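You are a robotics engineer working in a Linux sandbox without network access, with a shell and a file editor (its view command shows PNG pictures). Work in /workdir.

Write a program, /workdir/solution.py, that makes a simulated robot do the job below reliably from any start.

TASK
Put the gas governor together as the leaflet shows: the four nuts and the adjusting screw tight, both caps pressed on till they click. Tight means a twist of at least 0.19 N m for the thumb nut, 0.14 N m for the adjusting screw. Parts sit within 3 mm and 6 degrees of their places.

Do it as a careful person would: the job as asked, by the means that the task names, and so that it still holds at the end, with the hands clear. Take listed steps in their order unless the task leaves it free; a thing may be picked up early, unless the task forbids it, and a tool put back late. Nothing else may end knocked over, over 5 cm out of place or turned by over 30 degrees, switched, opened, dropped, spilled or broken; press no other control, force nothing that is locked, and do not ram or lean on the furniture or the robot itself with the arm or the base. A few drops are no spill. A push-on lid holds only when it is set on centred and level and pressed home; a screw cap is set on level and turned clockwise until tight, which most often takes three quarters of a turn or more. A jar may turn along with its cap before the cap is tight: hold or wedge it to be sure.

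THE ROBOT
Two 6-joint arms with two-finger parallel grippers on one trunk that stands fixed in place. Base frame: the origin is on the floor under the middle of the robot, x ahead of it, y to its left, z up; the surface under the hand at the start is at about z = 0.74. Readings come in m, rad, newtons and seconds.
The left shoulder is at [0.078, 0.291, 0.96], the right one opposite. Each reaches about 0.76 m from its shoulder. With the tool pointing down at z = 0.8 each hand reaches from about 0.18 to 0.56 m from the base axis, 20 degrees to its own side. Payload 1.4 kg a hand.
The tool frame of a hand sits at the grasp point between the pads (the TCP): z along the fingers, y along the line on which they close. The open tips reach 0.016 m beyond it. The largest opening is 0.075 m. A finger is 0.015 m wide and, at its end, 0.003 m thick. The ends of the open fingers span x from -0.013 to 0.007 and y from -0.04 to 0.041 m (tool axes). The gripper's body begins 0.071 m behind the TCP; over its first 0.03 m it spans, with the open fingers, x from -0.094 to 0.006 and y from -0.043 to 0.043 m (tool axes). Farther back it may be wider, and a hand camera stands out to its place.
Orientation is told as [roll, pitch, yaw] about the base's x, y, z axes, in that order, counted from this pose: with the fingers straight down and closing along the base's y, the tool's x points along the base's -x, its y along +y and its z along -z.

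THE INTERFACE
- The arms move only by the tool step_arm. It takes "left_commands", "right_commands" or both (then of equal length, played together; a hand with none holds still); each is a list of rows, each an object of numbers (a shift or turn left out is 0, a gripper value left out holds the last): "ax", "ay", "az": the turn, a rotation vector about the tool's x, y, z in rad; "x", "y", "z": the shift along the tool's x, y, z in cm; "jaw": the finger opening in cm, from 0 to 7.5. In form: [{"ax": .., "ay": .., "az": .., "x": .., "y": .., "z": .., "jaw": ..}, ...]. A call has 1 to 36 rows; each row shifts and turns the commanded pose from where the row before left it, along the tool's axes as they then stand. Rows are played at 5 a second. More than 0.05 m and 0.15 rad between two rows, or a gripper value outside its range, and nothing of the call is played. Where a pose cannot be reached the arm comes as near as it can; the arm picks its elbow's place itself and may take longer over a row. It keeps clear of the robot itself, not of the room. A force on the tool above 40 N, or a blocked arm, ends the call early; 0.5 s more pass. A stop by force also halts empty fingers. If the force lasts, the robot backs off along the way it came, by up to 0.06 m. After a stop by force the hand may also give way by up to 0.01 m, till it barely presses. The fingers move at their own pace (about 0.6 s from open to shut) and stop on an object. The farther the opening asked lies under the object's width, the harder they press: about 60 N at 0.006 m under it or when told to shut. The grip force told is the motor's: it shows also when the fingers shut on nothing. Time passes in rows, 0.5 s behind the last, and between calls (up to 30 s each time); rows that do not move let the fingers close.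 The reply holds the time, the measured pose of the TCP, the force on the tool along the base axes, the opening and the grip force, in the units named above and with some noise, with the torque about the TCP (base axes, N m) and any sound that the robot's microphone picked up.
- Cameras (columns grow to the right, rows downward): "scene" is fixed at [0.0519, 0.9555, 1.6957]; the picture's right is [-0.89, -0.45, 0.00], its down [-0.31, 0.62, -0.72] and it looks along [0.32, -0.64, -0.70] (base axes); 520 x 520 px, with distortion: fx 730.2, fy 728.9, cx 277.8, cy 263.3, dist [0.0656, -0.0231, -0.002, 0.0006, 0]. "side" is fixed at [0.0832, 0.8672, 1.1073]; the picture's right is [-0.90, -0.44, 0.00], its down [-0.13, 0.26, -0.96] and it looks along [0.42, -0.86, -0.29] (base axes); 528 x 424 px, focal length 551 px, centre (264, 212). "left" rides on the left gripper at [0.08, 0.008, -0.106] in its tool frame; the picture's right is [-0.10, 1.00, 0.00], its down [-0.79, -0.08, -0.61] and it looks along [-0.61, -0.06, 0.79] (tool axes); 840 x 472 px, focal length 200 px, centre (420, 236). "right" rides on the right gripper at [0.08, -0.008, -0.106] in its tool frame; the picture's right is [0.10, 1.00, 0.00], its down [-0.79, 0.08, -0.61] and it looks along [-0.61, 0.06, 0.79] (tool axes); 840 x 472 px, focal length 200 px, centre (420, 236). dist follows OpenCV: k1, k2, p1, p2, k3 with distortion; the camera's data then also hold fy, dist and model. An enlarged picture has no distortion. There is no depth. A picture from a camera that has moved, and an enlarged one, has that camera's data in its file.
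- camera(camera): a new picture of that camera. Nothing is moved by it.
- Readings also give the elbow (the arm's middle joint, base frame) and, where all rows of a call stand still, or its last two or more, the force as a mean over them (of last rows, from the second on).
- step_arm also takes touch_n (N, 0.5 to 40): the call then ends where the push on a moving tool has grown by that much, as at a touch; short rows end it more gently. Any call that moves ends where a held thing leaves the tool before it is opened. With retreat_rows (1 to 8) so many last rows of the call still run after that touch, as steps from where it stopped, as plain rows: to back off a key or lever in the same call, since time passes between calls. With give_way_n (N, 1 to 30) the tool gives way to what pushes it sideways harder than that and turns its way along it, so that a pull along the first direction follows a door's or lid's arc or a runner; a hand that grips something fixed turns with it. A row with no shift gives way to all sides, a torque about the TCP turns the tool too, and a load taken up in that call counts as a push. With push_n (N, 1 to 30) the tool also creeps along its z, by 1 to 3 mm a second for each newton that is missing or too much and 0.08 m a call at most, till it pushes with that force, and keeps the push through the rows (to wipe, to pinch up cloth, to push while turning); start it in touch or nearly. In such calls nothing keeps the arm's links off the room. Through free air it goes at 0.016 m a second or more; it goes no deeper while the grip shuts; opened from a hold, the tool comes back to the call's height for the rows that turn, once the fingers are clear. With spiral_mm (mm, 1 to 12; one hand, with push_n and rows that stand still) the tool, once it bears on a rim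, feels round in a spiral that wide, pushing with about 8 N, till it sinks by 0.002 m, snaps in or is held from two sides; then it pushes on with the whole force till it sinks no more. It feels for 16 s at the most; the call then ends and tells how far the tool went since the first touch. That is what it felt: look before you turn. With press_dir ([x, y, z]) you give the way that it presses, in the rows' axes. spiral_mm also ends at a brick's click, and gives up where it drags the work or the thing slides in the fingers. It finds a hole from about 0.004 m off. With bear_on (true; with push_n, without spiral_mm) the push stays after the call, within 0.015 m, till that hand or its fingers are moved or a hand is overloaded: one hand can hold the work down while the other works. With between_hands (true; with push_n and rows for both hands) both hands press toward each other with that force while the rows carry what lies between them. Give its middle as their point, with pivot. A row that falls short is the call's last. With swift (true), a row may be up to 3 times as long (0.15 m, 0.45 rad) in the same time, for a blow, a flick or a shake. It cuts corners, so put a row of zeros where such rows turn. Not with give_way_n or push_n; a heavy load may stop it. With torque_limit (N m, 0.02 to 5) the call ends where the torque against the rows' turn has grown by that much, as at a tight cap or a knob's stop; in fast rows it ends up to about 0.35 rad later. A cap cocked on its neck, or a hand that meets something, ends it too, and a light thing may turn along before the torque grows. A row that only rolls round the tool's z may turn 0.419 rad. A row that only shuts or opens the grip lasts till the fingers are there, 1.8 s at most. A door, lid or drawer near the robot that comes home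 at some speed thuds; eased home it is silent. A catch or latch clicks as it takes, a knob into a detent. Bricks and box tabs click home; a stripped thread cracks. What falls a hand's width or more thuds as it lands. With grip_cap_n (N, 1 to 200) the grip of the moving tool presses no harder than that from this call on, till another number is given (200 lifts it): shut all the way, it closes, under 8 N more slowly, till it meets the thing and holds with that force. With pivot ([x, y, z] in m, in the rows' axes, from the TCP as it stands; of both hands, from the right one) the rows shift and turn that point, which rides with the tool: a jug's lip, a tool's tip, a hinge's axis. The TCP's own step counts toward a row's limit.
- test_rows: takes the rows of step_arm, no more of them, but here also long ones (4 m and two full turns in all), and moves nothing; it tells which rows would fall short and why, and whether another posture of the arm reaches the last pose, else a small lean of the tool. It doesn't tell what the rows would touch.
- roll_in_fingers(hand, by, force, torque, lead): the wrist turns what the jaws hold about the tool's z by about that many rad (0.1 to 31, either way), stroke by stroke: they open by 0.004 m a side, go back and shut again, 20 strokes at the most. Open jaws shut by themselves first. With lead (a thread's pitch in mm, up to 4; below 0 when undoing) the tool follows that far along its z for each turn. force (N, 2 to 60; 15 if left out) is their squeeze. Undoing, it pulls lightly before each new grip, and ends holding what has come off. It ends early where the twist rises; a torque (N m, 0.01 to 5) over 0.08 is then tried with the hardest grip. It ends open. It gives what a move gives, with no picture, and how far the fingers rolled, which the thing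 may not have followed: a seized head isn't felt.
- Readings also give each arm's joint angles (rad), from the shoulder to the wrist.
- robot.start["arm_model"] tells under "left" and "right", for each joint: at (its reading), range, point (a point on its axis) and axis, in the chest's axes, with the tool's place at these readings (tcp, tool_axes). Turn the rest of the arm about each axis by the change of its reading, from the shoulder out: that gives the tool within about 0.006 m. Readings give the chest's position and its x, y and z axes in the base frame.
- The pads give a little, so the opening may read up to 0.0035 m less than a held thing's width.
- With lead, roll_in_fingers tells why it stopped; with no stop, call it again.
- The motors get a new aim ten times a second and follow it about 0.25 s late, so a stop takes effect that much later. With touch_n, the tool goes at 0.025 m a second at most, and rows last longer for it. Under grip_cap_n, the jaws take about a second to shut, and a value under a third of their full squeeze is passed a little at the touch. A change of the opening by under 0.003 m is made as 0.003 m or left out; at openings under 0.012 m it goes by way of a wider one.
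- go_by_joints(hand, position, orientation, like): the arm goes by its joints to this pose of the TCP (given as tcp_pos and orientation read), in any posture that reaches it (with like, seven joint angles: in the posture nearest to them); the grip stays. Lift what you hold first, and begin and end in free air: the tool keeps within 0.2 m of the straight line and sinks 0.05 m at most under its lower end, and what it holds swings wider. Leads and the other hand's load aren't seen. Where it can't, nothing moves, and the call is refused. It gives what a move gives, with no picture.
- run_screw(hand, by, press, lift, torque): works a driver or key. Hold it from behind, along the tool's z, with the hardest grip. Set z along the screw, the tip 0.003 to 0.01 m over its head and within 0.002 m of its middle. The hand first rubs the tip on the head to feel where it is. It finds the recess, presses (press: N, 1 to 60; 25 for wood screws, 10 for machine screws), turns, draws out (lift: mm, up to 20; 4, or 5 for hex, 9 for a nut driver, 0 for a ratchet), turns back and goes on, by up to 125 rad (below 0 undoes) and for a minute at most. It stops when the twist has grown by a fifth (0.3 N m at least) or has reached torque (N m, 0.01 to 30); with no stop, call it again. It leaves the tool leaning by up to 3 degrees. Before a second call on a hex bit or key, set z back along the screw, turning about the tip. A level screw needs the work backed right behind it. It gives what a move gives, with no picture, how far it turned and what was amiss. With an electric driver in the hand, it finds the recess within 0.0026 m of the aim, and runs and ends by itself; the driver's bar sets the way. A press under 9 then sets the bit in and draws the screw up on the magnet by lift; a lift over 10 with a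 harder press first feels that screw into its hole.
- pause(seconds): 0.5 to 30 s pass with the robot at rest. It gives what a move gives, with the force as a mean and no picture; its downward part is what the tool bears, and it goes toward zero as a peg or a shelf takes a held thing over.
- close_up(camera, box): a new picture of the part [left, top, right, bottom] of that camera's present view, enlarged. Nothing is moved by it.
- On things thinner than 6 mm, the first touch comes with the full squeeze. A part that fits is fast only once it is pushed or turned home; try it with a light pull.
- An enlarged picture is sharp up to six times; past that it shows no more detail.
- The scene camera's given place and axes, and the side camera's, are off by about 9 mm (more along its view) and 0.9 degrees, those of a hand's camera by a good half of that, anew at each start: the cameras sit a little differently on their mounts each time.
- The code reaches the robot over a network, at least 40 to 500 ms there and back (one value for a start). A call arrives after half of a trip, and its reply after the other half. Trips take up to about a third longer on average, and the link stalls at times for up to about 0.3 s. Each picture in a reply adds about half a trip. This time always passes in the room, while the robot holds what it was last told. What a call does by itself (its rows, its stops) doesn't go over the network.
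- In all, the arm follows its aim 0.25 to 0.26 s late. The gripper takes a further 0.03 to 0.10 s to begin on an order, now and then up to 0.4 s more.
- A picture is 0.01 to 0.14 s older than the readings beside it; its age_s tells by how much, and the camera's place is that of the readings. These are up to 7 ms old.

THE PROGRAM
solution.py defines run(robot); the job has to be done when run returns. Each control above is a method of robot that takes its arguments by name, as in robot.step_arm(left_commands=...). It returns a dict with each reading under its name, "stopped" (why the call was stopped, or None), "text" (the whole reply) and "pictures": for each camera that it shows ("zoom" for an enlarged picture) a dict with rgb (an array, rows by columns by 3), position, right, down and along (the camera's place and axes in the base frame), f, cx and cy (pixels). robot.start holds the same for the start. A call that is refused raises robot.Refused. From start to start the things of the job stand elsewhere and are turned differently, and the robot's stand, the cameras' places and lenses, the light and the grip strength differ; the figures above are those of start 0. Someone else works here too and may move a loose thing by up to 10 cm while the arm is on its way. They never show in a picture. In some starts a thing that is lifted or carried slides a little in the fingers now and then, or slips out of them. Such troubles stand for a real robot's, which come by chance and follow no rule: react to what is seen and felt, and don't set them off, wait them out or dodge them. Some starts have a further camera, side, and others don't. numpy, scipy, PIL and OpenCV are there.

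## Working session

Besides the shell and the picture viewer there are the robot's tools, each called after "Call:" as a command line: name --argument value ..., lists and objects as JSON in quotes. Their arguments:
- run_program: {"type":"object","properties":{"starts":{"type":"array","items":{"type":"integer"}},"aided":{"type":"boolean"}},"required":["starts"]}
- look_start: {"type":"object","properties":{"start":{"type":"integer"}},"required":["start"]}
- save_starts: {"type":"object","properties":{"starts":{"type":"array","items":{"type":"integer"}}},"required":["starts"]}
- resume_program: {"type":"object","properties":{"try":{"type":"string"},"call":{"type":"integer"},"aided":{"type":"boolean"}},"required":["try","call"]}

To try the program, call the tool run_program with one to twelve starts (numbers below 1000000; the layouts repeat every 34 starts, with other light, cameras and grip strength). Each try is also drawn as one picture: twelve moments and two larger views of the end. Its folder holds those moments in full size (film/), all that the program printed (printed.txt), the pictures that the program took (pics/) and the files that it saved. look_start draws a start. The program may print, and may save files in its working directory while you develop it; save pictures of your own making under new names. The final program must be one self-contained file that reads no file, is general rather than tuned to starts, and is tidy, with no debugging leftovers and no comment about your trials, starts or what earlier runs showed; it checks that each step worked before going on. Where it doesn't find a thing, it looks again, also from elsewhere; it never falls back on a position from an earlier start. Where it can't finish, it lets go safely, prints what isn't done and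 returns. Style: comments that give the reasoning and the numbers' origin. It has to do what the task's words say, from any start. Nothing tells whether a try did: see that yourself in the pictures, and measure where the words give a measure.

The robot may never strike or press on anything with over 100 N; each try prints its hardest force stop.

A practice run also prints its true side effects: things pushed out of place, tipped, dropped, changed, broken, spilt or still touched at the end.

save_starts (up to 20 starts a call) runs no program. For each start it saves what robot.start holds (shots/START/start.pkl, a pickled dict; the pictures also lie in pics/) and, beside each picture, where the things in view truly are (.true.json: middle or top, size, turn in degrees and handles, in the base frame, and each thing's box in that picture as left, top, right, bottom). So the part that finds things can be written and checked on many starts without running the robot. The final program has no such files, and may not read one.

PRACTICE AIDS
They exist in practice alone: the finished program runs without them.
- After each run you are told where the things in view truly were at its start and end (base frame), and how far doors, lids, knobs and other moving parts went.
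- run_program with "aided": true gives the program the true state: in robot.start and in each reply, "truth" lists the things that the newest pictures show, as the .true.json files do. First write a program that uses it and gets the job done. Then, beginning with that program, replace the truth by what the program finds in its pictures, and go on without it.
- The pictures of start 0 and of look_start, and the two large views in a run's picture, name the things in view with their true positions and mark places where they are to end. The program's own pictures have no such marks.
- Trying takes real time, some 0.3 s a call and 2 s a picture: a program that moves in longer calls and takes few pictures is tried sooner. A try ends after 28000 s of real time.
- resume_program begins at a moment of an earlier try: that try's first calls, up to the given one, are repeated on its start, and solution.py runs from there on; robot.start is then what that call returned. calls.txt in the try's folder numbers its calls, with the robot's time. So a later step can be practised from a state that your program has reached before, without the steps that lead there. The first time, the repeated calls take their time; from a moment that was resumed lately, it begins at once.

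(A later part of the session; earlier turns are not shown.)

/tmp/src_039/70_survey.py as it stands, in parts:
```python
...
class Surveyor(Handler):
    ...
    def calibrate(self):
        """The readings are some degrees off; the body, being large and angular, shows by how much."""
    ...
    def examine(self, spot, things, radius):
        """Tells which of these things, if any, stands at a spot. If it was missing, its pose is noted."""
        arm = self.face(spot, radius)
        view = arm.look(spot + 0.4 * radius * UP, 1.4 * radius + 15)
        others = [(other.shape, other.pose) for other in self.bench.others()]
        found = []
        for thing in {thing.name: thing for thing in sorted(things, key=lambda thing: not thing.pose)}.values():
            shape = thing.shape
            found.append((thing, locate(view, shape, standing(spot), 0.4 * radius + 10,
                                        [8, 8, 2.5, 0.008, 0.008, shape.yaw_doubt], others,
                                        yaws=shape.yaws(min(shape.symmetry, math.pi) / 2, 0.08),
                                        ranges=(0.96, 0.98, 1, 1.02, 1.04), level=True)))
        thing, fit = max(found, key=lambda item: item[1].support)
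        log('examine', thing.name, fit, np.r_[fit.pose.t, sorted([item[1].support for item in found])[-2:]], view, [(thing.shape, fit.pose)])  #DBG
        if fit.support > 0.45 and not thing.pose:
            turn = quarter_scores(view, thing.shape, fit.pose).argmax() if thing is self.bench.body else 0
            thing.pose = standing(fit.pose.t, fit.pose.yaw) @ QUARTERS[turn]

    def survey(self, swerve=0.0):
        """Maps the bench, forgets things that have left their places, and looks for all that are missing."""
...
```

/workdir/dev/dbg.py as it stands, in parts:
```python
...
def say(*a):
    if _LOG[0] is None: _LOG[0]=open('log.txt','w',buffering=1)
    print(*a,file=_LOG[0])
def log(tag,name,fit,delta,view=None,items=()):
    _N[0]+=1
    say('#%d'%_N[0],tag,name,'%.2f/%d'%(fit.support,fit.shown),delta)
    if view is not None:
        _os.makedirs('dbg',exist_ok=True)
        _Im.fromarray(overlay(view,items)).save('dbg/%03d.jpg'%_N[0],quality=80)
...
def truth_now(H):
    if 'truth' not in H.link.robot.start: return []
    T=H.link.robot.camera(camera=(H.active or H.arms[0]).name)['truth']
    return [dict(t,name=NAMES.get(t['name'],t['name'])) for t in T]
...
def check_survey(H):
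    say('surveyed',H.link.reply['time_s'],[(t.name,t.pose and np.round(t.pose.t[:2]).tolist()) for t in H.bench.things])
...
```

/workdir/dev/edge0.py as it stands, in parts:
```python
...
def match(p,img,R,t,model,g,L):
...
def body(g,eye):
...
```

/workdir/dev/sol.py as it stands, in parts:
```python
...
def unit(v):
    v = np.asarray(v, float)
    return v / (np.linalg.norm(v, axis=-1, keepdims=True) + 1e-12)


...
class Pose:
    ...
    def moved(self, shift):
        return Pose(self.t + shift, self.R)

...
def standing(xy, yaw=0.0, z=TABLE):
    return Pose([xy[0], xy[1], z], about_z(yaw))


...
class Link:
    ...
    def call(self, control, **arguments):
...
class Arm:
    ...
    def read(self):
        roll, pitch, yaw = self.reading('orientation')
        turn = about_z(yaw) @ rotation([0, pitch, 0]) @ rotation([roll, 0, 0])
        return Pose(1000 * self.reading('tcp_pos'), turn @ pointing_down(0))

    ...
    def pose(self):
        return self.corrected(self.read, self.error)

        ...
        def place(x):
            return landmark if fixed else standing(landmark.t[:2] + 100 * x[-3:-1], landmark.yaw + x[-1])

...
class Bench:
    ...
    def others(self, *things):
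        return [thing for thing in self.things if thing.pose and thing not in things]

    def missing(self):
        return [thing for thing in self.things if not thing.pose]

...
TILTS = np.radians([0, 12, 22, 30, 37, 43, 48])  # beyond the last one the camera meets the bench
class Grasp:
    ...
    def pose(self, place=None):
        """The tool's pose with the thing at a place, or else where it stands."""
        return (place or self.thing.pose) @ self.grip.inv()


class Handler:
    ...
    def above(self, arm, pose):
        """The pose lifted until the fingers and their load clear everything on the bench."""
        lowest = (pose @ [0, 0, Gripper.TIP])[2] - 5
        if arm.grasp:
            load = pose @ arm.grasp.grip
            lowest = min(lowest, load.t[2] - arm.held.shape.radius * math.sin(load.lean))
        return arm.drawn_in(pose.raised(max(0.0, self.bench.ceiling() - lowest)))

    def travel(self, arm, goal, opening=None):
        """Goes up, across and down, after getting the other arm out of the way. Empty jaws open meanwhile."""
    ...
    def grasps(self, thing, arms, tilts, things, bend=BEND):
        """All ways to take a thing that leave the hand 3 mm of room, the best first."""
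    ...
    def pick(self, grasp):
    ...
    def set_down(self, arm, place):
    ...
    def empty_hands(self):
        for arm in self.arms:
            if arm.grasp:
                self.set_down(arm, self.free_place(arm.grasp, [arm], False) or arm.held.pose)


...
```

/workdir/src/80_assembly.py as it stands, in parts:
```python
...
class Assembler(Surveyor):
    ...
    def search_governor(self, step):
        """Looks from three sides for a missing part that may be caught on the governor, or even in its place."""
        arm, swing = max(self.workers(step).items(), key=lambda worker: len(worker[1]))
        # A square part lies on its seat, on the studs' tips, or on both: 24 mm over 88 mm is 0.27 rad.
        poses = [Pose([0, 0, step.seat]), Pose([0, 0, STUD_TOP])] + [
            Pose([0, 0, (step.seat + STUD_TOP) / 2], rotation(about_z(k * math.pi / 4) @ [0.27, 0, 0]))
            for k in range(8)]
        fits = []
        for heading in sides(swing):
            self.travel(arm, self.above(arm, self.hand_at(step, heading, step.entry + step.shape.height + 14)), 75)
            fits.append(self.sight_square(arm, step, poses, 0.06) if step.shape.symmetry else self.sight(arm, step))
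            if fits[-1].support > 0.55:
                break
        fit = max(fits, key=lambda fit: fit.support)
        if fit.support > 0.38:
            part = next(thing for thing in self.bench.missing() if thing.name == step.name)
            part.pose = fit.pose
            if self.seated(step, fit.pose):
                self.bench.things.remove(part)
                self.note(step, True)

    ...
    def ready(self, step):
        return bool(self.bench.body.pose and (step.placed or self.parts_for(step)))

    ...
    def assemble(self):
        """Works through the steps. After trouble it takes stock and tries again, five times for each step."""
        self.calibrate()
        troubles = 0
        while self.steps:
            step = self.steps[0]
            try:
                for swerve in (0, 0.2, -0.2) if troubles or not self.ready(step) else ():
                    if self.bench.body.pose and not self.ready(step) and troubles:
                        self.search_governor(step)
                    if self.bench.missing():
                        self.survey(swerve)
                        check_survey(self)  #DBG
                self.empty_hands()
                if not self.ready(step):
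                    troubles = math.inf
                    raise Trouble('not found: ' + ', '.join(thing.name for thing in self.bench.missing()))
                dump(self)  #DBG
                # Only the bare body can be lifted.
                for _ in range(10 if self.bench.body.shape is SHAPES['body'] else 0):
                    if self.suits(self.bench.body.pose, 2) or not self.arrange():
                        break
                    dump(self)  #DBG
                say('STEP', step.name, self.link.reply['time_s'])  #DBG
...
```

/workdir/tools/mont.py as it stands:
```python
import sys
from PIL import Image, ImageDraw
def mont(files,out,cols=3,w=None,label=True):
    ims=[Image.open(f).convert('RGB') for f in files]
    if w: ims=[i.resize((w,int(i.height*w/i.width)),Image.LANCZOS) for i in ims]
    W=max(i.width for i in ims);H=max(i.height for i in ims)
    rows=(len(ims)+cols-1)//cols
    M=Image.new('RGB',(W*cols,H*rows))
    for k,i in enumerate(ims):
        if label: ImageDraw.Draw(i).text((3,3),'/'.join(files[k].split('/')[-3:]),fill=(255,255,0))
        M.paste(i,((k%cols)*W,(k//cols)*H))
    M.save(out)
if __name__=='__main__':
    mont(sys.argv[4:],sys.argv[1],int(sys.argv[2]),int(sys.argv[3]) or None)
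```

Call:
run_program --starts '[9,11,13,16,18,19,46,48,51,44]' --aided true

```text
start 9: the program ran to its end; ended at 2039 s after 1499 calls; force stops 0; side effects: none; picture: runs/043_start9/film.png
truly, at the start (base frame, m): governor body middle [0.471, 0.348, 0.775], turned 3.0 degrees; filter ring middle [0.612, 0.287, 0.756], turned 141.0 degrees; valve spindle middle [0.385, 0.447, 0.762], turned 79.0 degrees; diaphragm middle [0.34, 0.046, 0.75], turned -67.0 degrees; spring middle [0.616, 0.205, 0.759], turned -43.0 degrees; spring button middle [0.583, 0.07, 0.747], turned 103.0 degrees; governor cover middle [0.482, 0.078, 0.775], turned 180.0 degrees; thumb nut middle [0.568, -0.129, 0.746], turned -102.0 degrees; thumb nut middle [0.528, 0.213, 0.746], turned -131.0 degrees; thumb nut middle [0.372, -0.169, 0.746], turned -120.0 degrees; thumb nut middle [0.485, -0.027, 0.746], turned 70.0 degrees; adjusting screw middle [0.272, -0.132, 0.752], turned -165.0 degrees; dust cap middle [0.441, -0.191, 0.753], turned -95.0 degrees; test point cap middle [0.338, 0.2, 0.749], turned -167.0 degrees; swirl disc middle [0.445, 0.77, 0.791], turned -90.0 degrees; swirl disc rest middle [0.445, 0.77, 0.745], turned -90.0 degrees
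truly, at the end (base frame, m): governor body middle [0.316, 0.052, 0.775], turned -91.0 degrees; filter ring middle [0.316, 0.053, 0.768], turned 93.0 degrees; valve spindle middle [0.316, 0.053, 0.774], turned 7.0 degrees; diaphragm middle [0.316, 0.053, 0.796], turned -2.0 degrees; spring middle [0.315, 0.053, 0.819], turned -83.0 degrees; spring button middle [0.315, 0.052, 0.84], turned 93.0 degrees; governor cover middle [0.315, 0.052, 0.823], turned 89.0 degrees; thumb nut middle [0.276, 0.014, 0.8], turned -110.0 degrees; thumb nut middle [0.356, 0.09, 0.8], turned -55.0 degrees; thumb nut middle [0.354, 0.012, 0.8], turned 174.0 degrees; thumb nut middle [0.278, 0.092, 0.8], turned -164.0 degrees; adjusting screw middle [0.315, 0.052, 0.861], turned -164.0 degrees; dust cap middle [0.316, 0.052, 0.865], turned -56.0 degrees; test point cap middle [0.314, -0.012, 0.792], turned 122.0 degrees; swirl disc rest middle [0.445, 0.77, 0.745], turned -90.0 degrees

start 11: the program ran to its end; ended at 1884 s after 1398 calls; force stops 0; side effects: none; picture: runs/043_start11/film.png
truly, at the start (base frame, m): governor body middle [0.538, -0.13, 0.775], turned 159.0 degrees; filter ring middle [0.341, 0.322, 0.756], turned -119.0 degrees; valve spindle middle [0.309, 0.128, 0.762], turned 11.0 degrees; diaphragm middle [0.534, 0.193, 0.75], turned 155.0 degrees; spring middle [0.393, 0.161, 0.759], turned -136.0 degrees; spring button middle [0.42, 0.069, 0.747], turned 36.0 degrees; governor cover middle [0.361, -0.198, 0.775], turned -144.0 degrees; thumb nut middle [0.347, 0.004, 0.746], turned 104.0 degrees; thumb nut middle [0.571, -0.437, 0.746], turned -6.0 degrees; thumb nut middle [0.46, -0.384, 0.746], turned 62.0 degrees; thumb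 nut middle [0.44, -0.315, 0.746], turned -176.0 degrees; adjusting screw middle [0.633, -0.289, 0.752], turned -157.0 degrees; dust cap middle [0.57, 0.031, 0.753], turned 174.0 degrees; test point cap middle [0.434, -0.013, 0.749], turned 123.0 degrees; swirl disc middle [0.495, 0.62, 0.791], turned -90.0 degrees; swirl disc rest middle [0.495, 0.62, 0.745], turned -90.0 degrees
truly, at the end (base frame, m): governor body middle [0.344, -0.012, 0.775], turned 90.0 degrees; diaphragm middle [0.343, -0.012, 0.796], turned -90.0 degrees; spring middle [0.343, -0.012, 0.819], turned -165.0 degrees; spring button middle [0.344, -0.012, 0.84], turned -11.0 degrees; governor cover middle [0.344, -0.013, 0.823], turned -90.0 degrees; thumb nut middle [0.305, -0.052, 0.8], turned -111.0 degrees; thumb nut middle [0.383, 0.027, 0.8], turned 85.0 degrees; thumb nut middle [0.383, -0.051, 0.8], turned 14.0 degrees; thumb nut middle [0.305, 0.026, 0.8], turned -87.0 degrees; adjusting screw middle [0.344, -0.013, 0.861], turned -113.0 degrees; dust cap middle [0.344, -0.013, 0.865], turned 152.0 degrees; test point cap middle [0.343, 0.052, 0.792], turned -110.0 degrees; swirl disc middle [0.495, 0.62, 0.791], turned -90.0 degrees; swirl disc rest middle [0.495, 0.62, 0.745], turned -90.0 degrees

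start 13: the program ran to its end; ended at 2344 s after 1424 calls; force stops 0; side effects: none; picture: runs/043_start13/film.png
truly, at the start (base frame, m): governor body middle [0.478, 0.166, 0.775], turned -88.0 degrees; filter ring middle [0.519, 0.513, 0.756], turned -24.0 degrees; valve spindle middle [0.37, 0.118, 0.762], turned 70.0 degrees; diaphragm middle [0.511, 0.352, 0.75], turned 106.0 degrees; spring middle [0.376, 0.395, 0.759], turned -82.0 degrees; spring button middle [0.283, 0.371, 0.747], turned 105.0 degrees; governor cover middle [0.543, -0.047, 0.775], turned 145.0 degrees; thumb nut middle [0.353, -0.008, 0.746], turned 119.0 degrees; thumb nut middle [0.292, 0.29, 0.746], turned 25.0 degrees; thumb nut middle [0.287, -0.157, 0.746], turned -101.0 degrees; thumb nut middle [0.266, 0.026, 0.746], turned -104.0 degrees; adjusting screw middle [0.623, 0.154, 0.752], turned -80.0 degrees; dust cap middle [0.552, -0.172, 0.753], turned 116.0 degrees; test point cap middle [0.425, 0.295, 0.749], turned 168.0 degrees
truly, at the end (base frame, m): governor body middle [0.434, 0.199, 0.775], turned -20.0 degrees; filter ring middle [0.434, 0.2, 0.768], turned 39.0 degrees; valve spindle middle [0.434, 0.2, 0.774], turned 83.0 degrees; diaphragm middle [0.434, 0.2, 0.796], turned 70.0 degrees; spring middle [0.434, 0.2, 0.819], turned -117.0 degrees; spring button middle [0.434, 0.199, 0.84], turned 41.0 degrees; governor cover middle [0.434, 0.199, 0.823], turned -110.0 degrees; thumb nut middle [0.41, 0.249, 0.8], turned -155.0 degrees; thumb nut middle [0.484, 0.222, 0.8], turned 64.0 degrees; thumb nut middle [0.458, 0.149, 0.8], turned 118.0 degrees; thumb nut middle [0.384, 0.175, 0.8], turned 179.0 degrees; adjusting screw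 middle [0.434, 0.199, 0.861], turned -99.0 degrees; dust cap middle [0.434, 0.199, 0.864], turned 73.0 degrees; test point cap middle [0.494, 0.177, 0.792], turned 103.0 degrees

start 16: the program ran to its end; ended at 1984 s after 1580 calls; force stops 0; side effects: none; picture: runs/043_start16/film.png
truly, at the start (base frame, m): governor body middle [0.575, -0.03, 0.775], turned 170.0 degrees; filter ring middle [0.553, 0.184, 0.756], turned -93.0 degrees; valve spindle middle [0.441, 0.169, 0.762], turned 67.0 degrees; diaphragm middle [0.378, 0.008, 0.75], turned -94.0 degrees; spring middle [0.653, 0.077, 0.759], turned -59.0 degrees; spring button middle [0.585, 0.083, 0.747], turned 172.0 degrees; governor cover middle [0.536, -0.213, 0.775], turned 96.0 degrees; thumb nut middle [0.323, -0.197, 0.746], turned -53.0 degrees; thumb nut middle [0.397, -0.144, 0.746], turned -145.0 degrees; thumb nut middle [0.409, -0.089, 0.746], turned -137.0 degrees; thumb nut middle [0.337, -0.147, 0.746], turned -154.0 degrees; adjusting screw middle [0.617, -0.298, 0.752], turned -89.0 degrees; dust cap middle [0.448, -0.38, 0.753], turned -30.0 degrees; test point cap middle [0.525, 0.136, 0.749], turned -160.0 degrees; swirl disc middle [0.495, 0.62, 0.791], turned -90.0 degrees; swirl disc rest middle [0.495, 0.62, 0.745], turned -90.0 degrees
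truly, at the end (base frame, m): governor body middle [0.337, 0.013, 0.775], turned 89.0 degrees; filter ring middle [0.337, 0.014, 0.768], turned -124.0 degrees; valve spindle middle [0.337, 0.014, 0.774], turned 42.0 degrees; diaphragm middle [0.337, 0.014, 0.796], turned -90.0 degrees; spring middle [0.337, 0.014, 0.819], turned -83.0 degrees; spring button middle [0.337, 0.014, 0.84], turned 150.0 degrees; governor cover middle [0.338, 0.014, 0.823], turned -91.0 degrees; thumb nut middle [0.299, 0.053, 0.8], turned 41.0 degrees; thumb nut middle [0.376, 0.052, 0.8], turned -44.0 degrees; thumb nut middle [0.297, -0.025, 0.8], turned 161.0 degrees; thumb nut middle [0.375, -0.026, 0.8], turned 98.0 degrees; adjusting screw middle [0.338, 0.014, 0.861], turned -38.0 degrees; dust cap middle [0.337, 0.013, 0.865], turned -50.0 degrees; test point cap middle [0.338, 0.077, 0.792], turned 35.0 degrees; swirl disc middle [0.495, 0.62, 0.791], turned -90.0 degrees; swirl disc rest middle [0.495, 0.62, 0.745], turned -90.0 degrees

start 18: the program ran to its end; ended at 2039 s after 1300 calls; force stops 0; side effects: none; picture: runs/043_start18/film.png
truly, at the start (base frame, m): governor body middle [0.513, 0.154, 0.775], turned -91.0 degrees; filter ring middle [0.409, 0.045, 0.756], turned 26.0 degrees; valve spindle middle [0.305, 0.518, 0.762], turned 162.0 degrees; diaphragm middle [0.535, 0.431, 0.75], turned 174.0 degrees; spring middle [0.384, 0.22, 0.759], turned 121.0 degrees; spring button middle [0.511, 0.297, 0.747], turned 149.0 degrees; governor cover middle [0.317, 0.351, 0.775], turned 144.0 degrees; thumb nut middle [0.27, -0.031, 0.746], turned -161.0 degrees; thumb nut middle [0.545, -0.029, 0.746], turned 113.0 degrees; thumb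 nut middle [0.613, 0.118, 0.746], turned 72.0 degrees; thumb nut middle [0.416, -0.042, 0.746], turned 147.0 degrees; adjusting screw middle [0.394, -0.131, 0.752], turned -76.0 degrees; dust cap middle [0.506, -0.207, 0.753], turned 87.0 degrees; test point cap middle [0.377, 0.468, 0.749], turned 122.0 degrees
truly, at the end (base frame, m): governor body middle [0.316, 0.056, 0.775], turned -91.0 degrees; filter ring middle [0.316, 0.057, 0.768], turned 15.0 degrees; valve spindle middle [0.316, 0.057, 0.774], turned 75.0 degrees; diaphragm middle [0.316, 0.056, 0.796], turned -91.0 degrees; spring middle [0.316, 0.056, 0.819], turned 89.0 degrees; spring button middle [0.316, 0.056, 0.84], turned 105.0 degrees; governor cover middle [0.316, 0.057, 0.823], turned 89.0 degrees; thumb nut middle [0.354, 0.017, 0.8], turned 175.0 degrees; thumb nut middle [0.276, 0.018, 0.8], turned 96.0 degrees; thumb nut middle [0.355, 0.095, 0.8], turned 65.0 degrees; thumb nut middle [0.277, 0.096, 0.8], turned 175.0 degrees; adjusting screw middle [0.316, 0.057, 0.861], turned -45.0 degrees; dust cap middle [0.316, 0.057, 0.864], turned -162.0 degrees; test point cap middle [0.315, -0.008, 0.792], turned 3.0 degrees

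start 19: the program ran to its end; ended at 1888 s after 1426 calls; force stops 0; side effects: none; picture: runs/043_start19/film.png
truly, at the start (base frame, m): governor body middle [0.498, -0.071, 0.775], turned 92.0 degrees; filter ring middle [0.41, 0.135, 0.756], turned 173.0 degrees; valve spindle middle [0.582, -0.14, 0.762], turned 102.0 degrees; diaphragm middle [0.409, 0.302, 0.75], turned -11.0 degrees; spring middle [0.51, 0.121, 0.759], turned -91.0 degrees; spring button middle [0.631, 0.212, 0.747], turned -115.0 degrees; governor cover middle [0.335, -0.287, 0.775], turned -81.0 degrees; thumb nut middle [0.556, -0.253, 0.746], turned 144.0 degrees; thumb nut middle [0.346, 0.014, 0.746], turned -176.0 degrees; thumb nut middle [0.643, -0.348, 0.746], turned -92.0 degrees; thumb nut middle [0.518, -0.201, 0.746], turned -99.0 degrees; adjusting screw middle [0.405, -0.144, 0.752], turned -10.0 degrees; dust cap middle [0.546, -0.375, 0.753], turned 133.0 degrees; test point cap middle [0.542, 0.18, 0.749], turned -87.0 degrees; swirl disc middle [0.495, 0.62, 0.791], turned -90.0 degrees; swirl disc rest middle [0.495, 0.62, 0.745], turned -90.0 degrees
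truly, at the end (base frame, m): governor body middle [0.359, -0.011, 0.775], turned 88.0 degrees; filter ring middle [0.359, -0.011, 0.768], turned 150.0 degrees; valve spindle middle [0.359, -0.011, 0.774], turned 131.0 degrees; diaphragm middle [0.359, -0.011, 0.796], turned -1.0 degrees; spring middle [0.359, -0.011, 0.819], turned -12.0 degrees; spring button middle [0.359, -0.011, 0.84], turned -154.0 degrees; governor cover middle [0.359, -0.011, 0.823], turned -2.0 degrees; thumb nut middle [0.319, -0.048, 0.8], turned -119.0 degrees; thumb nut middle [0.322, 0.03, 0.8], turned -95.0 degrees; thumb nut middle [0.4, 0.027, 0.8], turned 61.0 degrees; thumb nut middle [0.397, -0.051, 0.8], turned 109.0 degrees; adjusting screw middle [0.359, -0.011, 0.861], turned 12.0 degrees; dust cap middle [0.359, -0.011, 0.864], turned -81.0 degrees; test point cap middle [0.361, 0.053, 0.792], turned 106.0 degrees; swirl disc middle [0.495, 0.62, 0.791], turned -90.0 degrees; swirl disc rest middle [0.495, 0.62, 0.745], turned -90.0 degrees

start 46: the program ran to its end; ended at 2675 s after 1640 calls; force stops 0; side effects: none; picture: runs/043_start46/film.png
truly, at the start (base frame, m): governor body middle [0.656, 0.026, 0.775], turned -71.0 degrees; filter ring middle [0.474, 0.124, 0.756], turned 72.0 degrees; valve spindle middle [0.577, 0.228, 0.762], turned -171.0 degrees; diaphragm middle [0.341, 0.329, 0.75], turned -129.0 degrees; spring middle [0.338, 0.103, 0.759], turned -164.0 degrees; spring button middle [0.515, 0.297, 0.747], turned -172.0 degrees; governor cover middle [0.405, -0.046, 0.775], turned 111.0 degrees; thumb nut middle [0.45, 0.265, 0.746], turned -46.0 degrees; thumb nut middle [0.303, 0.037, 0.746], turned -55.0 degrees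; thumb nut middle [0.484, -0.14, 0.746], turned -119.0 degrees; thumb nut middle [0.575, -0.071, 0.746], turned -49.0 degrees; adjusting screw middle [0.663, -0.168, 0.752], turned -19.0 degrees; dust cap middle [0.598, -0.145, 0.753], turned 148.0 degrees; test point cap middle [0.223, 0.21, 0.749], turned -58.0 degrees; swirl disc middle [0.053, 0.506, 0.791], turned -45.0 degrees; parts bin middle [0.41, 0.608, 0.8], turned -49.0 degrees
truly, at the end (base frame, m): governor body middle [0.365, -0.007, 0.775], turned -2.0 degrees; filter ring middle [0.365, -0.007, 0.768], turned 42.0 degrees; valve spindle middle [0.365, -0.007, 0.774], turned 143.0 degrees; diaphragm middle [0.365, -0.007, 0.796], turned -92.0 degrees; spring middle [0.365, -0.007, 0.819], turned 159.0 degrees; spring button middle [0.365, -0.007, 0.84], turned -165.0 degrees; governor cover middle [0.365, -0.007, 0.823], turned 89.0 degrees; thumb nut middle [0.324, -0.045, 0.8], turned 164.0 degrees; thumb nut middle [0.405, 0.03, 0.8], turned -4.0 degrees; thumb nut middle [0.327, 0.033, 0.8], turned -59.0 degrees; thumb nut middle [0.402, -0.047, 0.8], turned -138.0 degrees; adjusting screw middle [0.365, -0.007, 0.861], turned 13.0 degrees; dust cap middle [0.365, -0.008, 0.865], turned 175.0 degrees; test point cap middle [0.429, -0.009, 0.792], turned -177.0 degrees; swirl disc middle [0.053, 0.506, 0.791], turned -45.0 degrees; parts bin middle [0.41, 0.608, 0.8], turned -49.0 degrees

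start 48: the program ran to its end; ended at 1956 s after 1456 calls; force stops 0; side effects: none; picture: runs/043_start48/film.png
truly, at the start (base frame, m): governor body middle [0.602, 0.126, 0.775], turned -39.0 degrees; filter ring middle [0.383, 0.338, 0.756], turned -31.0 degrees; valve spindle middle [0.499, 0.297, 0.762], turned 8.0 degrees; diaphragm middle [0.42, -0.057, 0.75], turned 17.0 degrees; spring middle [0.438, 0.185, 0.759], turned -165.0 degrees; spring button middle [0.532, -0.018, 0.747], turned -67.0 degrees; governor cover middle [0.575, -0.167, 0.775], turned -67.0 degrees; thumb nut middle [0.718, -0.31, 0.746], turned 104.0 degrees; thumb nut middle [0.442, 0.038, 0.746], turned 16.0 degrees; thumb nut middle [0.443, -0.292, 0.746], turned 98.0 degrees; thumb nut middle [0.661, -0.057, 0.746], turned 104.0 degrees; adjusting screw middle [0.382, -0.248, 0.752], turned -111.0 degrees; dust cap middle [0.555, -0.333, 0.753], turned -40.0 degrees; test point cap middle [0.341, 0.098, 0.749], turned 78.0 degrees; swirl disc middle [0.545, 0.62, 0.791], turned -90.0 degrees; swirl disc rest middle [0.545, 0.62, 0.745], turned -90.0 degrees
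truly, at the end (base frame, m): governor body middle [0.395, 0.458, 0.775], turned 25.0 degrees; filter ring middle [0.394, 0.459, 0.768], turned -16.0 degrees; valve spindle middle [0.394, 0.459, 0.774], turned 61.0 degrees; diaphragm middle [0.394, 0.458, 0.796], turned -155.0 degrees; spring middle [0.394, 0.459, 0.819], turned -125.0 degrees; spring button middle [0.394, 0.459, 0.84], turned -12.0 degrees; governor cover middle [0.394, 0.458, 0.823], turned 25.0 degrees; thumb nut middle [0.446, 0.439, 0.8], turned 153.0 degrees; thumb nut middle [0.413, 0.51, 0.8], turned 166.0 degrees; thumb nut middle [0.343, 0.477, 0.8], turned -87.0 degrees; thumb nut middle [0.376, 0.407, 0.8], turned 62.0 degrees; adjusting screw middle [0.394, 0.458, 0.861], turned -8.0 degrees; dust cap middle [0.394, 0.458, 0.864], turned -180.0 degrees; test point cap middle [0.453, 0.485, 0.792], turned 139.0 degrees; swirl disc middle [0.545, 0.62, 0.791], turned -90.0 degrees; swirl disc rest middle [0.545, 0.62, 0.745], turned -90.0 degrees

start 51: the program ran to its end; ended at 2088 s after 1533 calls; force stops 0; side effects: none; picture: runs/043_start51/film.png
truly, at the start (base frame, m): governor body middle [0.533, 0.063, 0.775], turned -85.0 degrees; filter ring middle [0.555, -0.126, 0.756], turned 29.0 degrees; valve spindle middle [0.578, 0.345, 0.762], turned -180.0 degrees; diaphragm middle [0.324, 0.138, 0.75], turned -65.0 degrees; spring middle [0.576, 0.201, 0.759], turned -127.0 degrees; spring button middle [0.429, -0.001, 0.747], turned -71.0 degrees; governor cover middle [0.499, -0.305, 0.775], turned -3.0 degrees; thumb nut middle [0.592, -0.336, 0.746], turned 178.0 degrees; thumb nut middle [0.261, -0.004, 0.746], turned 177.0 degrees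; thumb nut middle [0.441, -0.103, 0.746], turned -54.0 degrees; thumb nut middle [0.432, -0.171, 0.746], turned 122.0 degrees; adjusting screw middle [0.361, -0.12, 0.752], turned -151.0 degrees; dust cap middle [0.312, -0.227, 0.753], turned 56.0 degrees; test point cap middle [0.345, 0.254, 0.749], turned -61.0 degrees; swirl disc middle [0.445, 0.67, 0.791], turned -90.0 degrees; swirl disc rest middle [0.445, 0.67, 0.745], turned -90.0 degrees
truly, at the end (base frame, m): governor body middle [0.344, -0.002, 0.775], turned -1.0 degrees; filter ring middle [0.345, -0.001, 0.768], turned 57.0 degrees; valve spindle middle [0.345, -0.001, 0.774], turned 128.0 degrees; diaphragm middle [0.344, -0.002, 0.796], turned -1.0 degrees; spring middle [0.344, -0.001, 0.819], turned 179.0 degrees; spring button middle [0.344, -0.002, 0.84], turned 28.0 degrees; governor cover middle [0.344, -0.001, 0.823], turned 89.0 degrees; thumb nut middle [0.383, -0.042, 0.8], turned 122.0 degrees; thumb nut middle [0.384, 0.036, 0.8], turned -84.0 degrees; thumb nut middle [0.305, -0.04, 0.8], turned -65.0 degrees; thumb nut middle [0.306, 0.038, 0.8], turned -172.0 degrees; adjusting screw middle [0.344, -0.001, 0.861], turned -118.0 degrees; dust cap middle [0.344, -0.002, 0.865], turned 90.0 degrees; test point cap middle [0.408, -0.003, 0.792], turned -43.0 degrees; swirl disc middle [0.445, 0.67, 0.791], turned -90.0 degrees; swirl disc rest middle [0.445, 0.67, 0.745], turned -90.0 degrees

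start 44: the program ran to its end; ended at 1864 s after 1332 calls; force stops 0; side effects: none; picture: runs/043_start44/film.png
truly, at the start (base frame, m): governor body middle [0.503, 0.026, 0.775], turned -94.0 degrees; filter ring middle [0.384, 0.135, 0.756], turned 174.0 degrees; valve spindle middle [0.533, 0.137, 0.762], turned -20.0 degrees; diaphragm middle [0.454, 0.332, 0.75], turned 36.0 degrees; spring middle [0.612, 0.24, 0.759], turned 48.0 degrees; spring button middle [0.282, 0.13, 0.747], turned 30.0 degrees; governor cover middle [0.535, -0.286, 0.775], turned -64.0 degrees; thumb nut middle [0.334, 0.031, 0.746], turned -120.0 degrees; thumb nut middle [0.563, -0.177, 0.746], turned 54.0 degrees; thumb nut middle [0.53, -0.104, 0.746], turned -147.0 degrees; thumb nut middle [0.391, -0.181, 0.746], turned 116.0 degrees; adjusting screw middle [0.309, -0.217, 0.752], turned -130.0 degrees; dust cap middle [0.41, -0.095, 0.753], turned 24.0 degrees; test point cap middle [0.56, 0.279, 0.749], turned -29.0 degrees
truly, at the end (base frame, m): governor body middle [0.347, 0.017, 0.775], turned -1.0 degrees; filter ring middle [0.348, 0.018, 0.768], turned 153.0 degrees; valve spindle middle [0.348, 0.018, 0.774], turned 55.0 degrees; diaphragm middle [0.348, 0.018, 0.796], turned -1.0 degrees; spring middle [0.348, 0.018, 0.819], turned 5.0 degrees; spring button middle [0.348, 0.017, 0.84], turned 109.0 degrees; governor cover middle [0.348, 0.017, 0.823], turned -91.0 degrees; thumb nut middle [0.387, 0.056, 0.8], turned -4.0 degrees; thumb nut middle [0.385, -0.022, 0.8], turned 83.0 degrees; thumb nut middle [0.309, 0.057, 0.8], turned 17.0 degrees; thumb nut middle [0.307, -0.021, 0.8], turned 120.0 degrees; adjusting screw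 middle [0.348, 0.017, 0.861], turned -97.0 degrees; dust cap middle [0.348, 0.017, 0.864], turned 45.0 degrees; test point cap middle [0.411, 0.016, 0.792], turned 77.0 degrees; swirl disc rest middle [0.445, 0.67, 0.745], turned -90.0 degrees
```

```bash
cd /workdir && cat > tools/rep.py <<'EOF'
import sys,re,glob,collections,numpy as np
D=collections.defaultdict(list);tw=[]
for f in sorted(glob.glob(f'/workdir/runs/{sys.argv[1]}_start*/log.txt')):
    out=[];ends=collections.Counter()
    for l in open(f):
        l=l.rstrip()
        if l.startswith(('TROUBLE','FAILED','DONE','  STOP')) or ('heard' in l and 'snap' not in l): out.append(l.strip()[:85])
        if l.startswith('ends'): ends[l[5:l.index('[')-1]]+=1
        if l.startswith('site') and l.endswith('[]'): out.append('tilt'+l.split()[-3])
        m=re.match(r'#\d+ (\w+) (.*?) (\d\.\d\d)/(\d+) \[(.*)\]',l)
        if m:
            D[m.group(1),m.group(2)].append(float(m.group(3)))
            if m.group(1)=='inspect':
                v=np.array(m.group(5).split(),float)
                if np.linalg.norm(v[:3])>3.5 or np.linalg.norm(v[3:])>4: out.append('slid %s %s'%(m.group(2),np.round(v).astype(int)))
            if m.group(1)=='caught': ends['caught']+=1
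    print(f.split('/')[-2][9:],'|',' | '.join(out),{k:v for k,v in ends.items() if v>{'thumb nut':4,'caught':2}.get(k,1)})
print('low:',[(k[0][:3],k[1],min(v)) for k,v in sorted(D.items()) if min(v)<.45 and k[0] in('observe','inspect','calibrate','spot')])
EOF
python3 tools/rep.py 043
```

```text
11 | tilt0 | slid dust cap [-3  1 -2  0  0  0] | DONE 1876.9 real 1211 {'cover': 4}
13 | tilt0 | STOP t787 stopped in row 4 (left hand): the held thing left the tool; the commanded p | TROUBLE the cover is not in the fingers 788.5 | DONE 2335.7 real 1320 {'caught': 5}
16 | tilt30 | slid cover [-1  0  6  0 -1 -4] | STOP t923 stopped in row 4 (right hand): the held thing left the tool; the commanded  | TROUBLE the thumb nut is not in the fingers 924.0 | slid thumb nut [ 0  0  9 -2  0  0] | TROUBLE the dust cap is not where it was 1838.9 | DONE 1977.4 real 1264 {'cover': 2}
18 | tilt0 | DONE 2029.8 real 1275 {}
19 | tilt0 | TROUBLE the diaphragm is not where it was 421.4 | DONE 1880.7 real 1188 {'caught': 5, 'thumb nut': 5}
44 | tilt12 | DONE 1855.5 real 1186 {}
46 | tilt48 | STOP t366 stopped in row 6 (left hand): the held thing left the tool; the commanded p | TROUBLE the body is not in the fingers 367.8 | tilt48 | TROUBLE the spring is not where it was 827.4 | slid cover [2 0 5 0 0 0] | DONE 2665.8 real 1437 {}
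48 | tilt30 | DONE 1950.8 real 1284 {}
51 | tilt22 | STOP t320 stopped in row 5 (left hand): the held thing left the tool; the commanded p | TROUBLE the body is not in the fingers 321.4 | tilt12 | DONE 2080.7 real 1265 {}
9 | tilt0 | slid spring [ 1  1 -2  0  6  0] | TROUBLE the thumb nut is not in the fingers 1213.6 | STOP t1214 stopped in row 1 (left hand): the held thing left the tool; the commanded  | STOP t1296 stopped in row 5 (left hand): the held thing left the tool; the commanded  | TROUBLE the thumb nut is not in the fingers 1296.8 | DONE 2031.1 real 1293 {}
low: [('cal', 'right', 0.27), ('ins', 'spring', 0.41), ('obs', 'body', 0.37), ('obs', 'diaphragm', 0.07), ('obs', 'dust cap', 0.03), ('obs', 'spring', 0.04), ('spo', 'body', 0.35)]
```

```bash
cd /workdir && for s in 13 16 9 51 46; do echo "== $s"; grep -B5 -A2 -E "^TROUBLE.*not in the fingers" runs/043_start$s/log.txt | grep -v surveyed | cut -c1-125; done; head -5 runs/043_start13/calls.txt | cut -c1-200
```

```text
== 13
t777 l lower p [287.93 128.17 795.35] F [-0.70  1.40  0.80] w47.9 g0 
t778 l lower p [289.98 127.91 793.34] F [-0.80  0.80 -0.30] w47.9 g0 
t781 l shut p [289.58 127.66 792.39] F [-0.60 -0.60  0.00] w35.2 g56 
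#97 inspect cover 0.72/350 [ 0.06 -0.30  0.19  0.22 -0.11 -0.20]
  STOP t787 stopped in row 4 (left hand): the held thing left the tool; the commanded pose is now the measured one
TROUBLE the cover is not in the fingers 788.5
#98 caught cover 0.36/416 [ 0.42 -0.35 40.43  1.34]
#99 caught cover 0.20/402 [-1.60 -0.43 57.64 15.13]
== 16
t914 r lower p [ 335.91 -144.95  761.55] F [-0.50 -0.10  0.10] w35.4 g0 
t915 r lower p [ 335.89 -144.99  759.22] F [-1.20 -0.90  0.50] w35.4 g0 
t919 r shut p [ 336.10 -144.86  760.04] F [-1.50 -0.90 -0.10] w23.1 g26 
#133 inspect thumb nut 0.76/125 [ 0.73  0.05 -0.12 -0.06  1.05  0.00]
  STOP t923 stopped in row 4 (right hand): the held thing left the tool; the commanded pose is now the measured one
TROUBLE the thumb nut is not in the fingers 924.0
#134 examine test point cap 0.80/62 [526.60 137.64 740.34   0.18   0.80]
#135 examine thumb nut 0.64/156 [ 337.64 -144.44  739.72    0.32    0.64]
== 9
#155 observe thumb nut 0.77/156 [-2.30  0.10 -0.73]
#156 observe thumb nut 0.72/155 [-0.09 -1.08  0.36]
t1208 l lower p [527.23 211.32 760.85] F [-0.10  0.80 -0.10] w35.6 g0 
t1208 l lower p [527.33 211.12 759.54] F [-1.40 -0.40 -0.20] w35.6 g0 
t1211 l shut p [528.32 209.93 760.45] F [ 1.90 -1.00  1.40] w22.7 g26 
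TROUBLE the thumb nut is not in the fingers 1213.6
  STOP t1214 stopped in row 1 (left hand): the held thing left the tool; the commanded pose is now the measured one
#157 examine test point cap 0.15/81 [ 710.22 -118.41  739.97    0.09    0.15]
--
t1286 l lower p [528.43 211.03 760.64] F [ 0.50  0.30 -0.10] w35.9 g0 
t1287 l lower p [528.13 210.71 760.05] F [ 2.50 -0.70 -0.70] w35.9 g0 
t1291 l shut p [528.43 211.73 760.13] F [-0.20  0.10  0.10] w22.7 g26 
#161 inspect thumb nut 0.68/122 [ 0.50  0.14 -1.05  0.02  0.14 -0.00]
  STOP t1296 stopped in row 5 (left hand): the held thing left the tool; the commanded pose is now the measured one
TROUBLE the thumb nut is not in the fingers 1296.8
#162 examine test point cap 0.20/80 [ 701.68 -140.67  740.33    0.13    0.20]
#163 examine adjusting screw 0.10/178 [759.69 -49.01 739.17   0.09   0.10]
== 51
#43 observe body 0.86/444 [ 0.05  0.06 -0.29]
t311 l lower p [502.02  64.06 784.24] F [ 2.00 -0.70  0.00] w45.9 g0 
t314 l shut p [502.63  63.97 784.09] F [-0.10 -0.30  2.20] w33.0 g53 
#44 inspect body 0.74/401 [-0.23  0.19  0.14  0.07 -0.54 -0.32]
  STOP t320 stopped in row 5 (left hand): the held thing left the tool; the commanded pose is now the measured one
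TROUBLE the body is not in the fingers 321.4
#45 examine body 0.81/534 [513.02  69.39 740.16   0.20   0.81]
== 46
t352 l lower p [625.74  14.70 788.35] F [ 0.50 -0.70  1.20] w45.9 g0 
t354 l lower p [624.73  14.40 784.55] F [-2.30  1.40 -0.50] w45.9 g0 
t360 l shut p [625.22  16.16 785.49] F [1.20 0.10 1.30] w33.2 g60 
#41 inspect body 0.62/366 [ 0.33  1.64  1.84  1.44 -1.66  1.01]
  STOP t366 stopped in row 6 (left hand): the held thing left the tool; the commanded pose is now the measured one
TROUBLE the body is not in the fingers 367.8
#42 examine body 0.76/514 [643.33  32.25 741.27   0.27   0.76]
1 2.4 s step_arm
2 3.5 s step_arm
3 4.7 s step_arm
4 6.2 s pause
5 6.6 s close_up
```

```bash
cd /workdir && ls pics | head; grep -l leaflet dev/*.py; ls runs/00[1-4]*/pics | head -50 | tr '\n' ' '; grep -B3 -A3 "heard: thud" runs/037_start17/log.txt | cut -c1-120
```

```text
dev/dbg.py
dev/plan_view.py
dev/q1.py
dev/sol.py
runs/002_start0/pics: 000_left.json 000_left.png 000_right.json 000_right.png 000_scene.json 000_scene.png 000_side.json 000_side.png 001_zoom.json 001_zoom.png 002_zoom.json 002_zoom.png 003_zoom.json 003_zoom.png 004_zoom.json 004_zoom.png 005_zoom.json 005_zoom.png 006_zoom.json 006_zoom.png 007_zoom.json 007_zoom.png 008_zoom.json 008_zoom.png  runs/003_start0/pics: 000_left.json 000_left.png 000_right.json 000_right.png 000_scene.json 000_scene.png 000_side.json 000_side.png 001_zoom.json 001_zoom.png 002_zoom.json 002_zoom.png 003_zoom.json 003_zoom.png 004_zoom.json 004_zoom.png 005_zoom.json 005_zoom.png 006_zoom.json 006_zoom.png 007_zoom.json 007_zoom.png 008_zoom.json t367 r lower p [ 554.63 -127.69  780.75] F [-2.30  0.60  1.00] w47.9 g0 
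t374 r shut p [ 554.34 -127.70  781.04] F [ 1.40 -0.40  0.40] w34.7 g26 
#46 inspect filter ring 0.61/147 [ 0.33 -0.13 -0.80  0.47  0.47 -0.19]
  >> t381 heard: thud
  STOP t381 stopped in row 6 (right hand): the held thing left the tool; the commanded pose is now the measured one
TROUBLE the filter ring is not in the fingers 382.3
#47 examine spring button 0.75/22 [598.87 198.93 735.88   0.38   0.75]
```

```bash
cd /workdir && python3 tools/mont.py view/a.png 4 400 runs/002_start0/pics/00[1-8]_zoom.png
```

```text
(no output)
```

View /workdir/view/a.png

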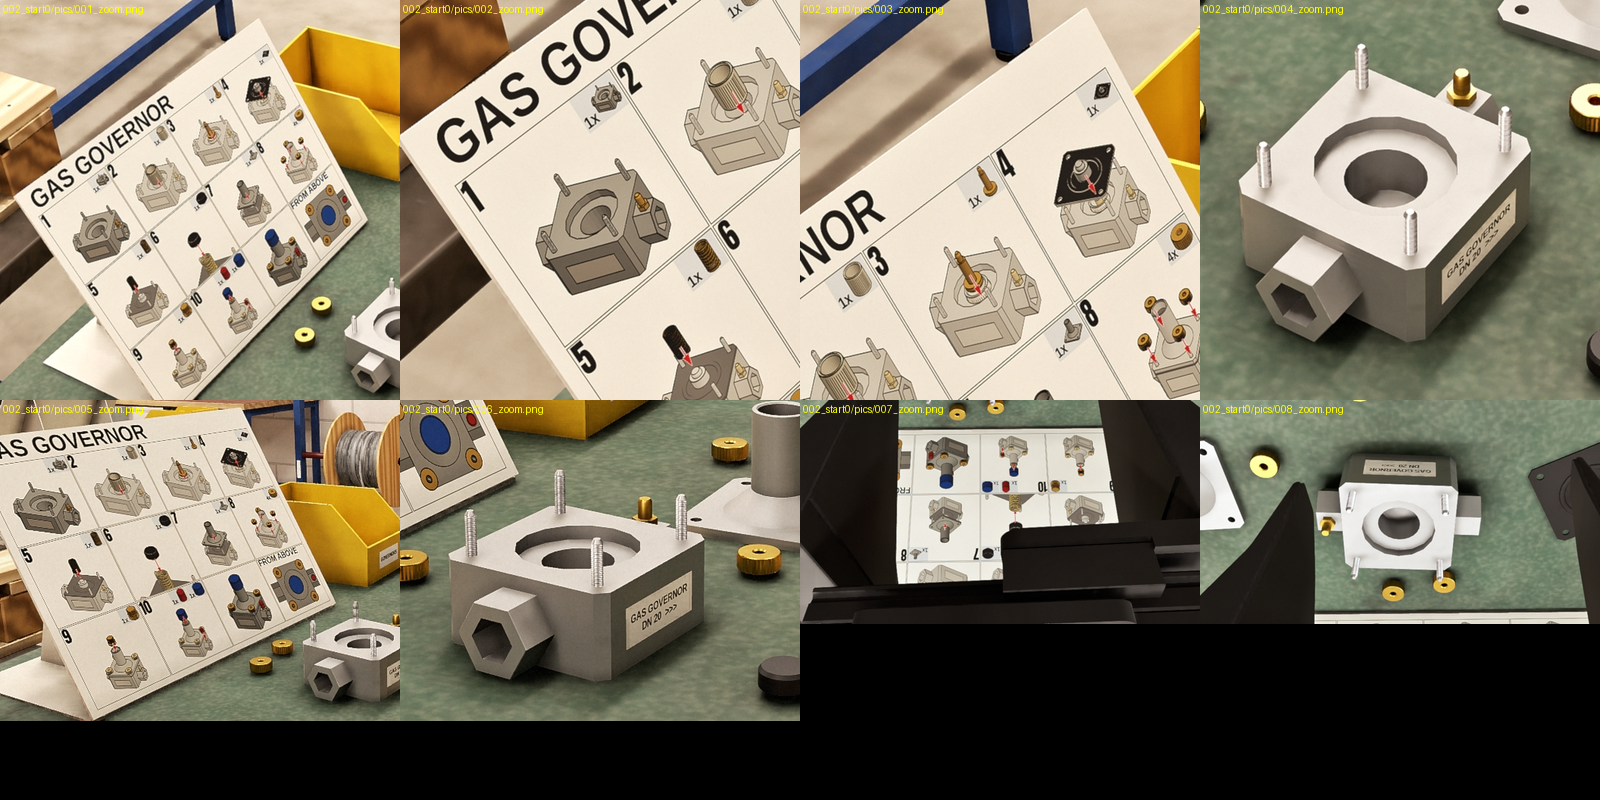

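```bash
cd /workdir && python3 - <<'EOF'
p='src/80_assembly.py';s=open(p).read()
s=s.replace('''                    if self.bench.body.pose and not self.ready(step) and troubles:
                        self.search_governor(step)
                    if self.bench.missing():
                        self.survey(swerve)
                        check_survey(self)  #DBG
''','''                    if self.bench.missing():
                        self.survey(swerve)
                        check_survey(self)  #DBG
                    if self.bench.body.pose and not self.ready(step) and troubles:
                        self.search_governor(step)
''')
s=s.replace("        if fit.support > 0.38:\n            part = next","        if fit.support > 0.45:\n            part = next")
open(p,'w').write(s)
p='src/70_survey.py';s=open(p).read()
s=s.replace('''        thing, fit = max(found, key=lambda item: item[1].support)
''','''        thing, fit = max(found, key=lambda item: item[1].support * (item[1].shown > 35))
''').replace("        if fit.support > 0.45 and not thing.pose:","        if fit.support > 0.45 and fit.shown > 35 and not thing.pose:")
open(p,'w').write(s)
EOF
cat > dev/e15.py <<'EOF'
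def run(robot):
    H=Assembler(robot);H.calibrate();H.survey()
    names=['valve spindle','spring button','spring','test point cap','thumb nut','valve spindle','adjusting screw','spring','filter ring','dust cap']
    k=int(abs(robot.start['left_wrist_force'][0]*10+robot.start['right_tcp_pos'][0]*1e4))%5
    for name in (names[k:]+names+names)[:20]:
        c=[t for t in H.bench.others() if t.name==name]
        gs=[g for t in c for g in H.grasps(t,H.arms,TILTS[:3],H.bench.others(t))[:1]]
        if not gs: continue
        g=gs[0];th=g.thing;place=th.pose
        try:
            say('LIFT',name);H.pick(g)
            H.travel(g.arm,H.above(g.arm,g.pose(place).moved(100*unit([*(g.arm.base-place.t[:2]),0]))))
            H.set_down(g.arm,place)
        except Trouble as e:
            H.link.call('pause',seconds=2)
            T=[t for t in truth_now(H) if t['name']==name]
            t=min(T,key=lambda t:np.linalg.norm(1000*np.array(t['centre'][:2])-place.t[:2])) if T else None
            say('TROUBLE',e,t and (t['tilt'],np.round(1000*np.array(t['centre'][:2])-place.t[:2])))
            if t and t['tilt']<5 and not th.pose: th.pose=standing(1000*np.array(t['centre'][:2]))
            try: H.empty_hands()
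            except Trouble: pass
    say('DONE')
EOF
python3 dev/build.py dev/dbg.py dev/e15.py
```

```text
(no output)
```

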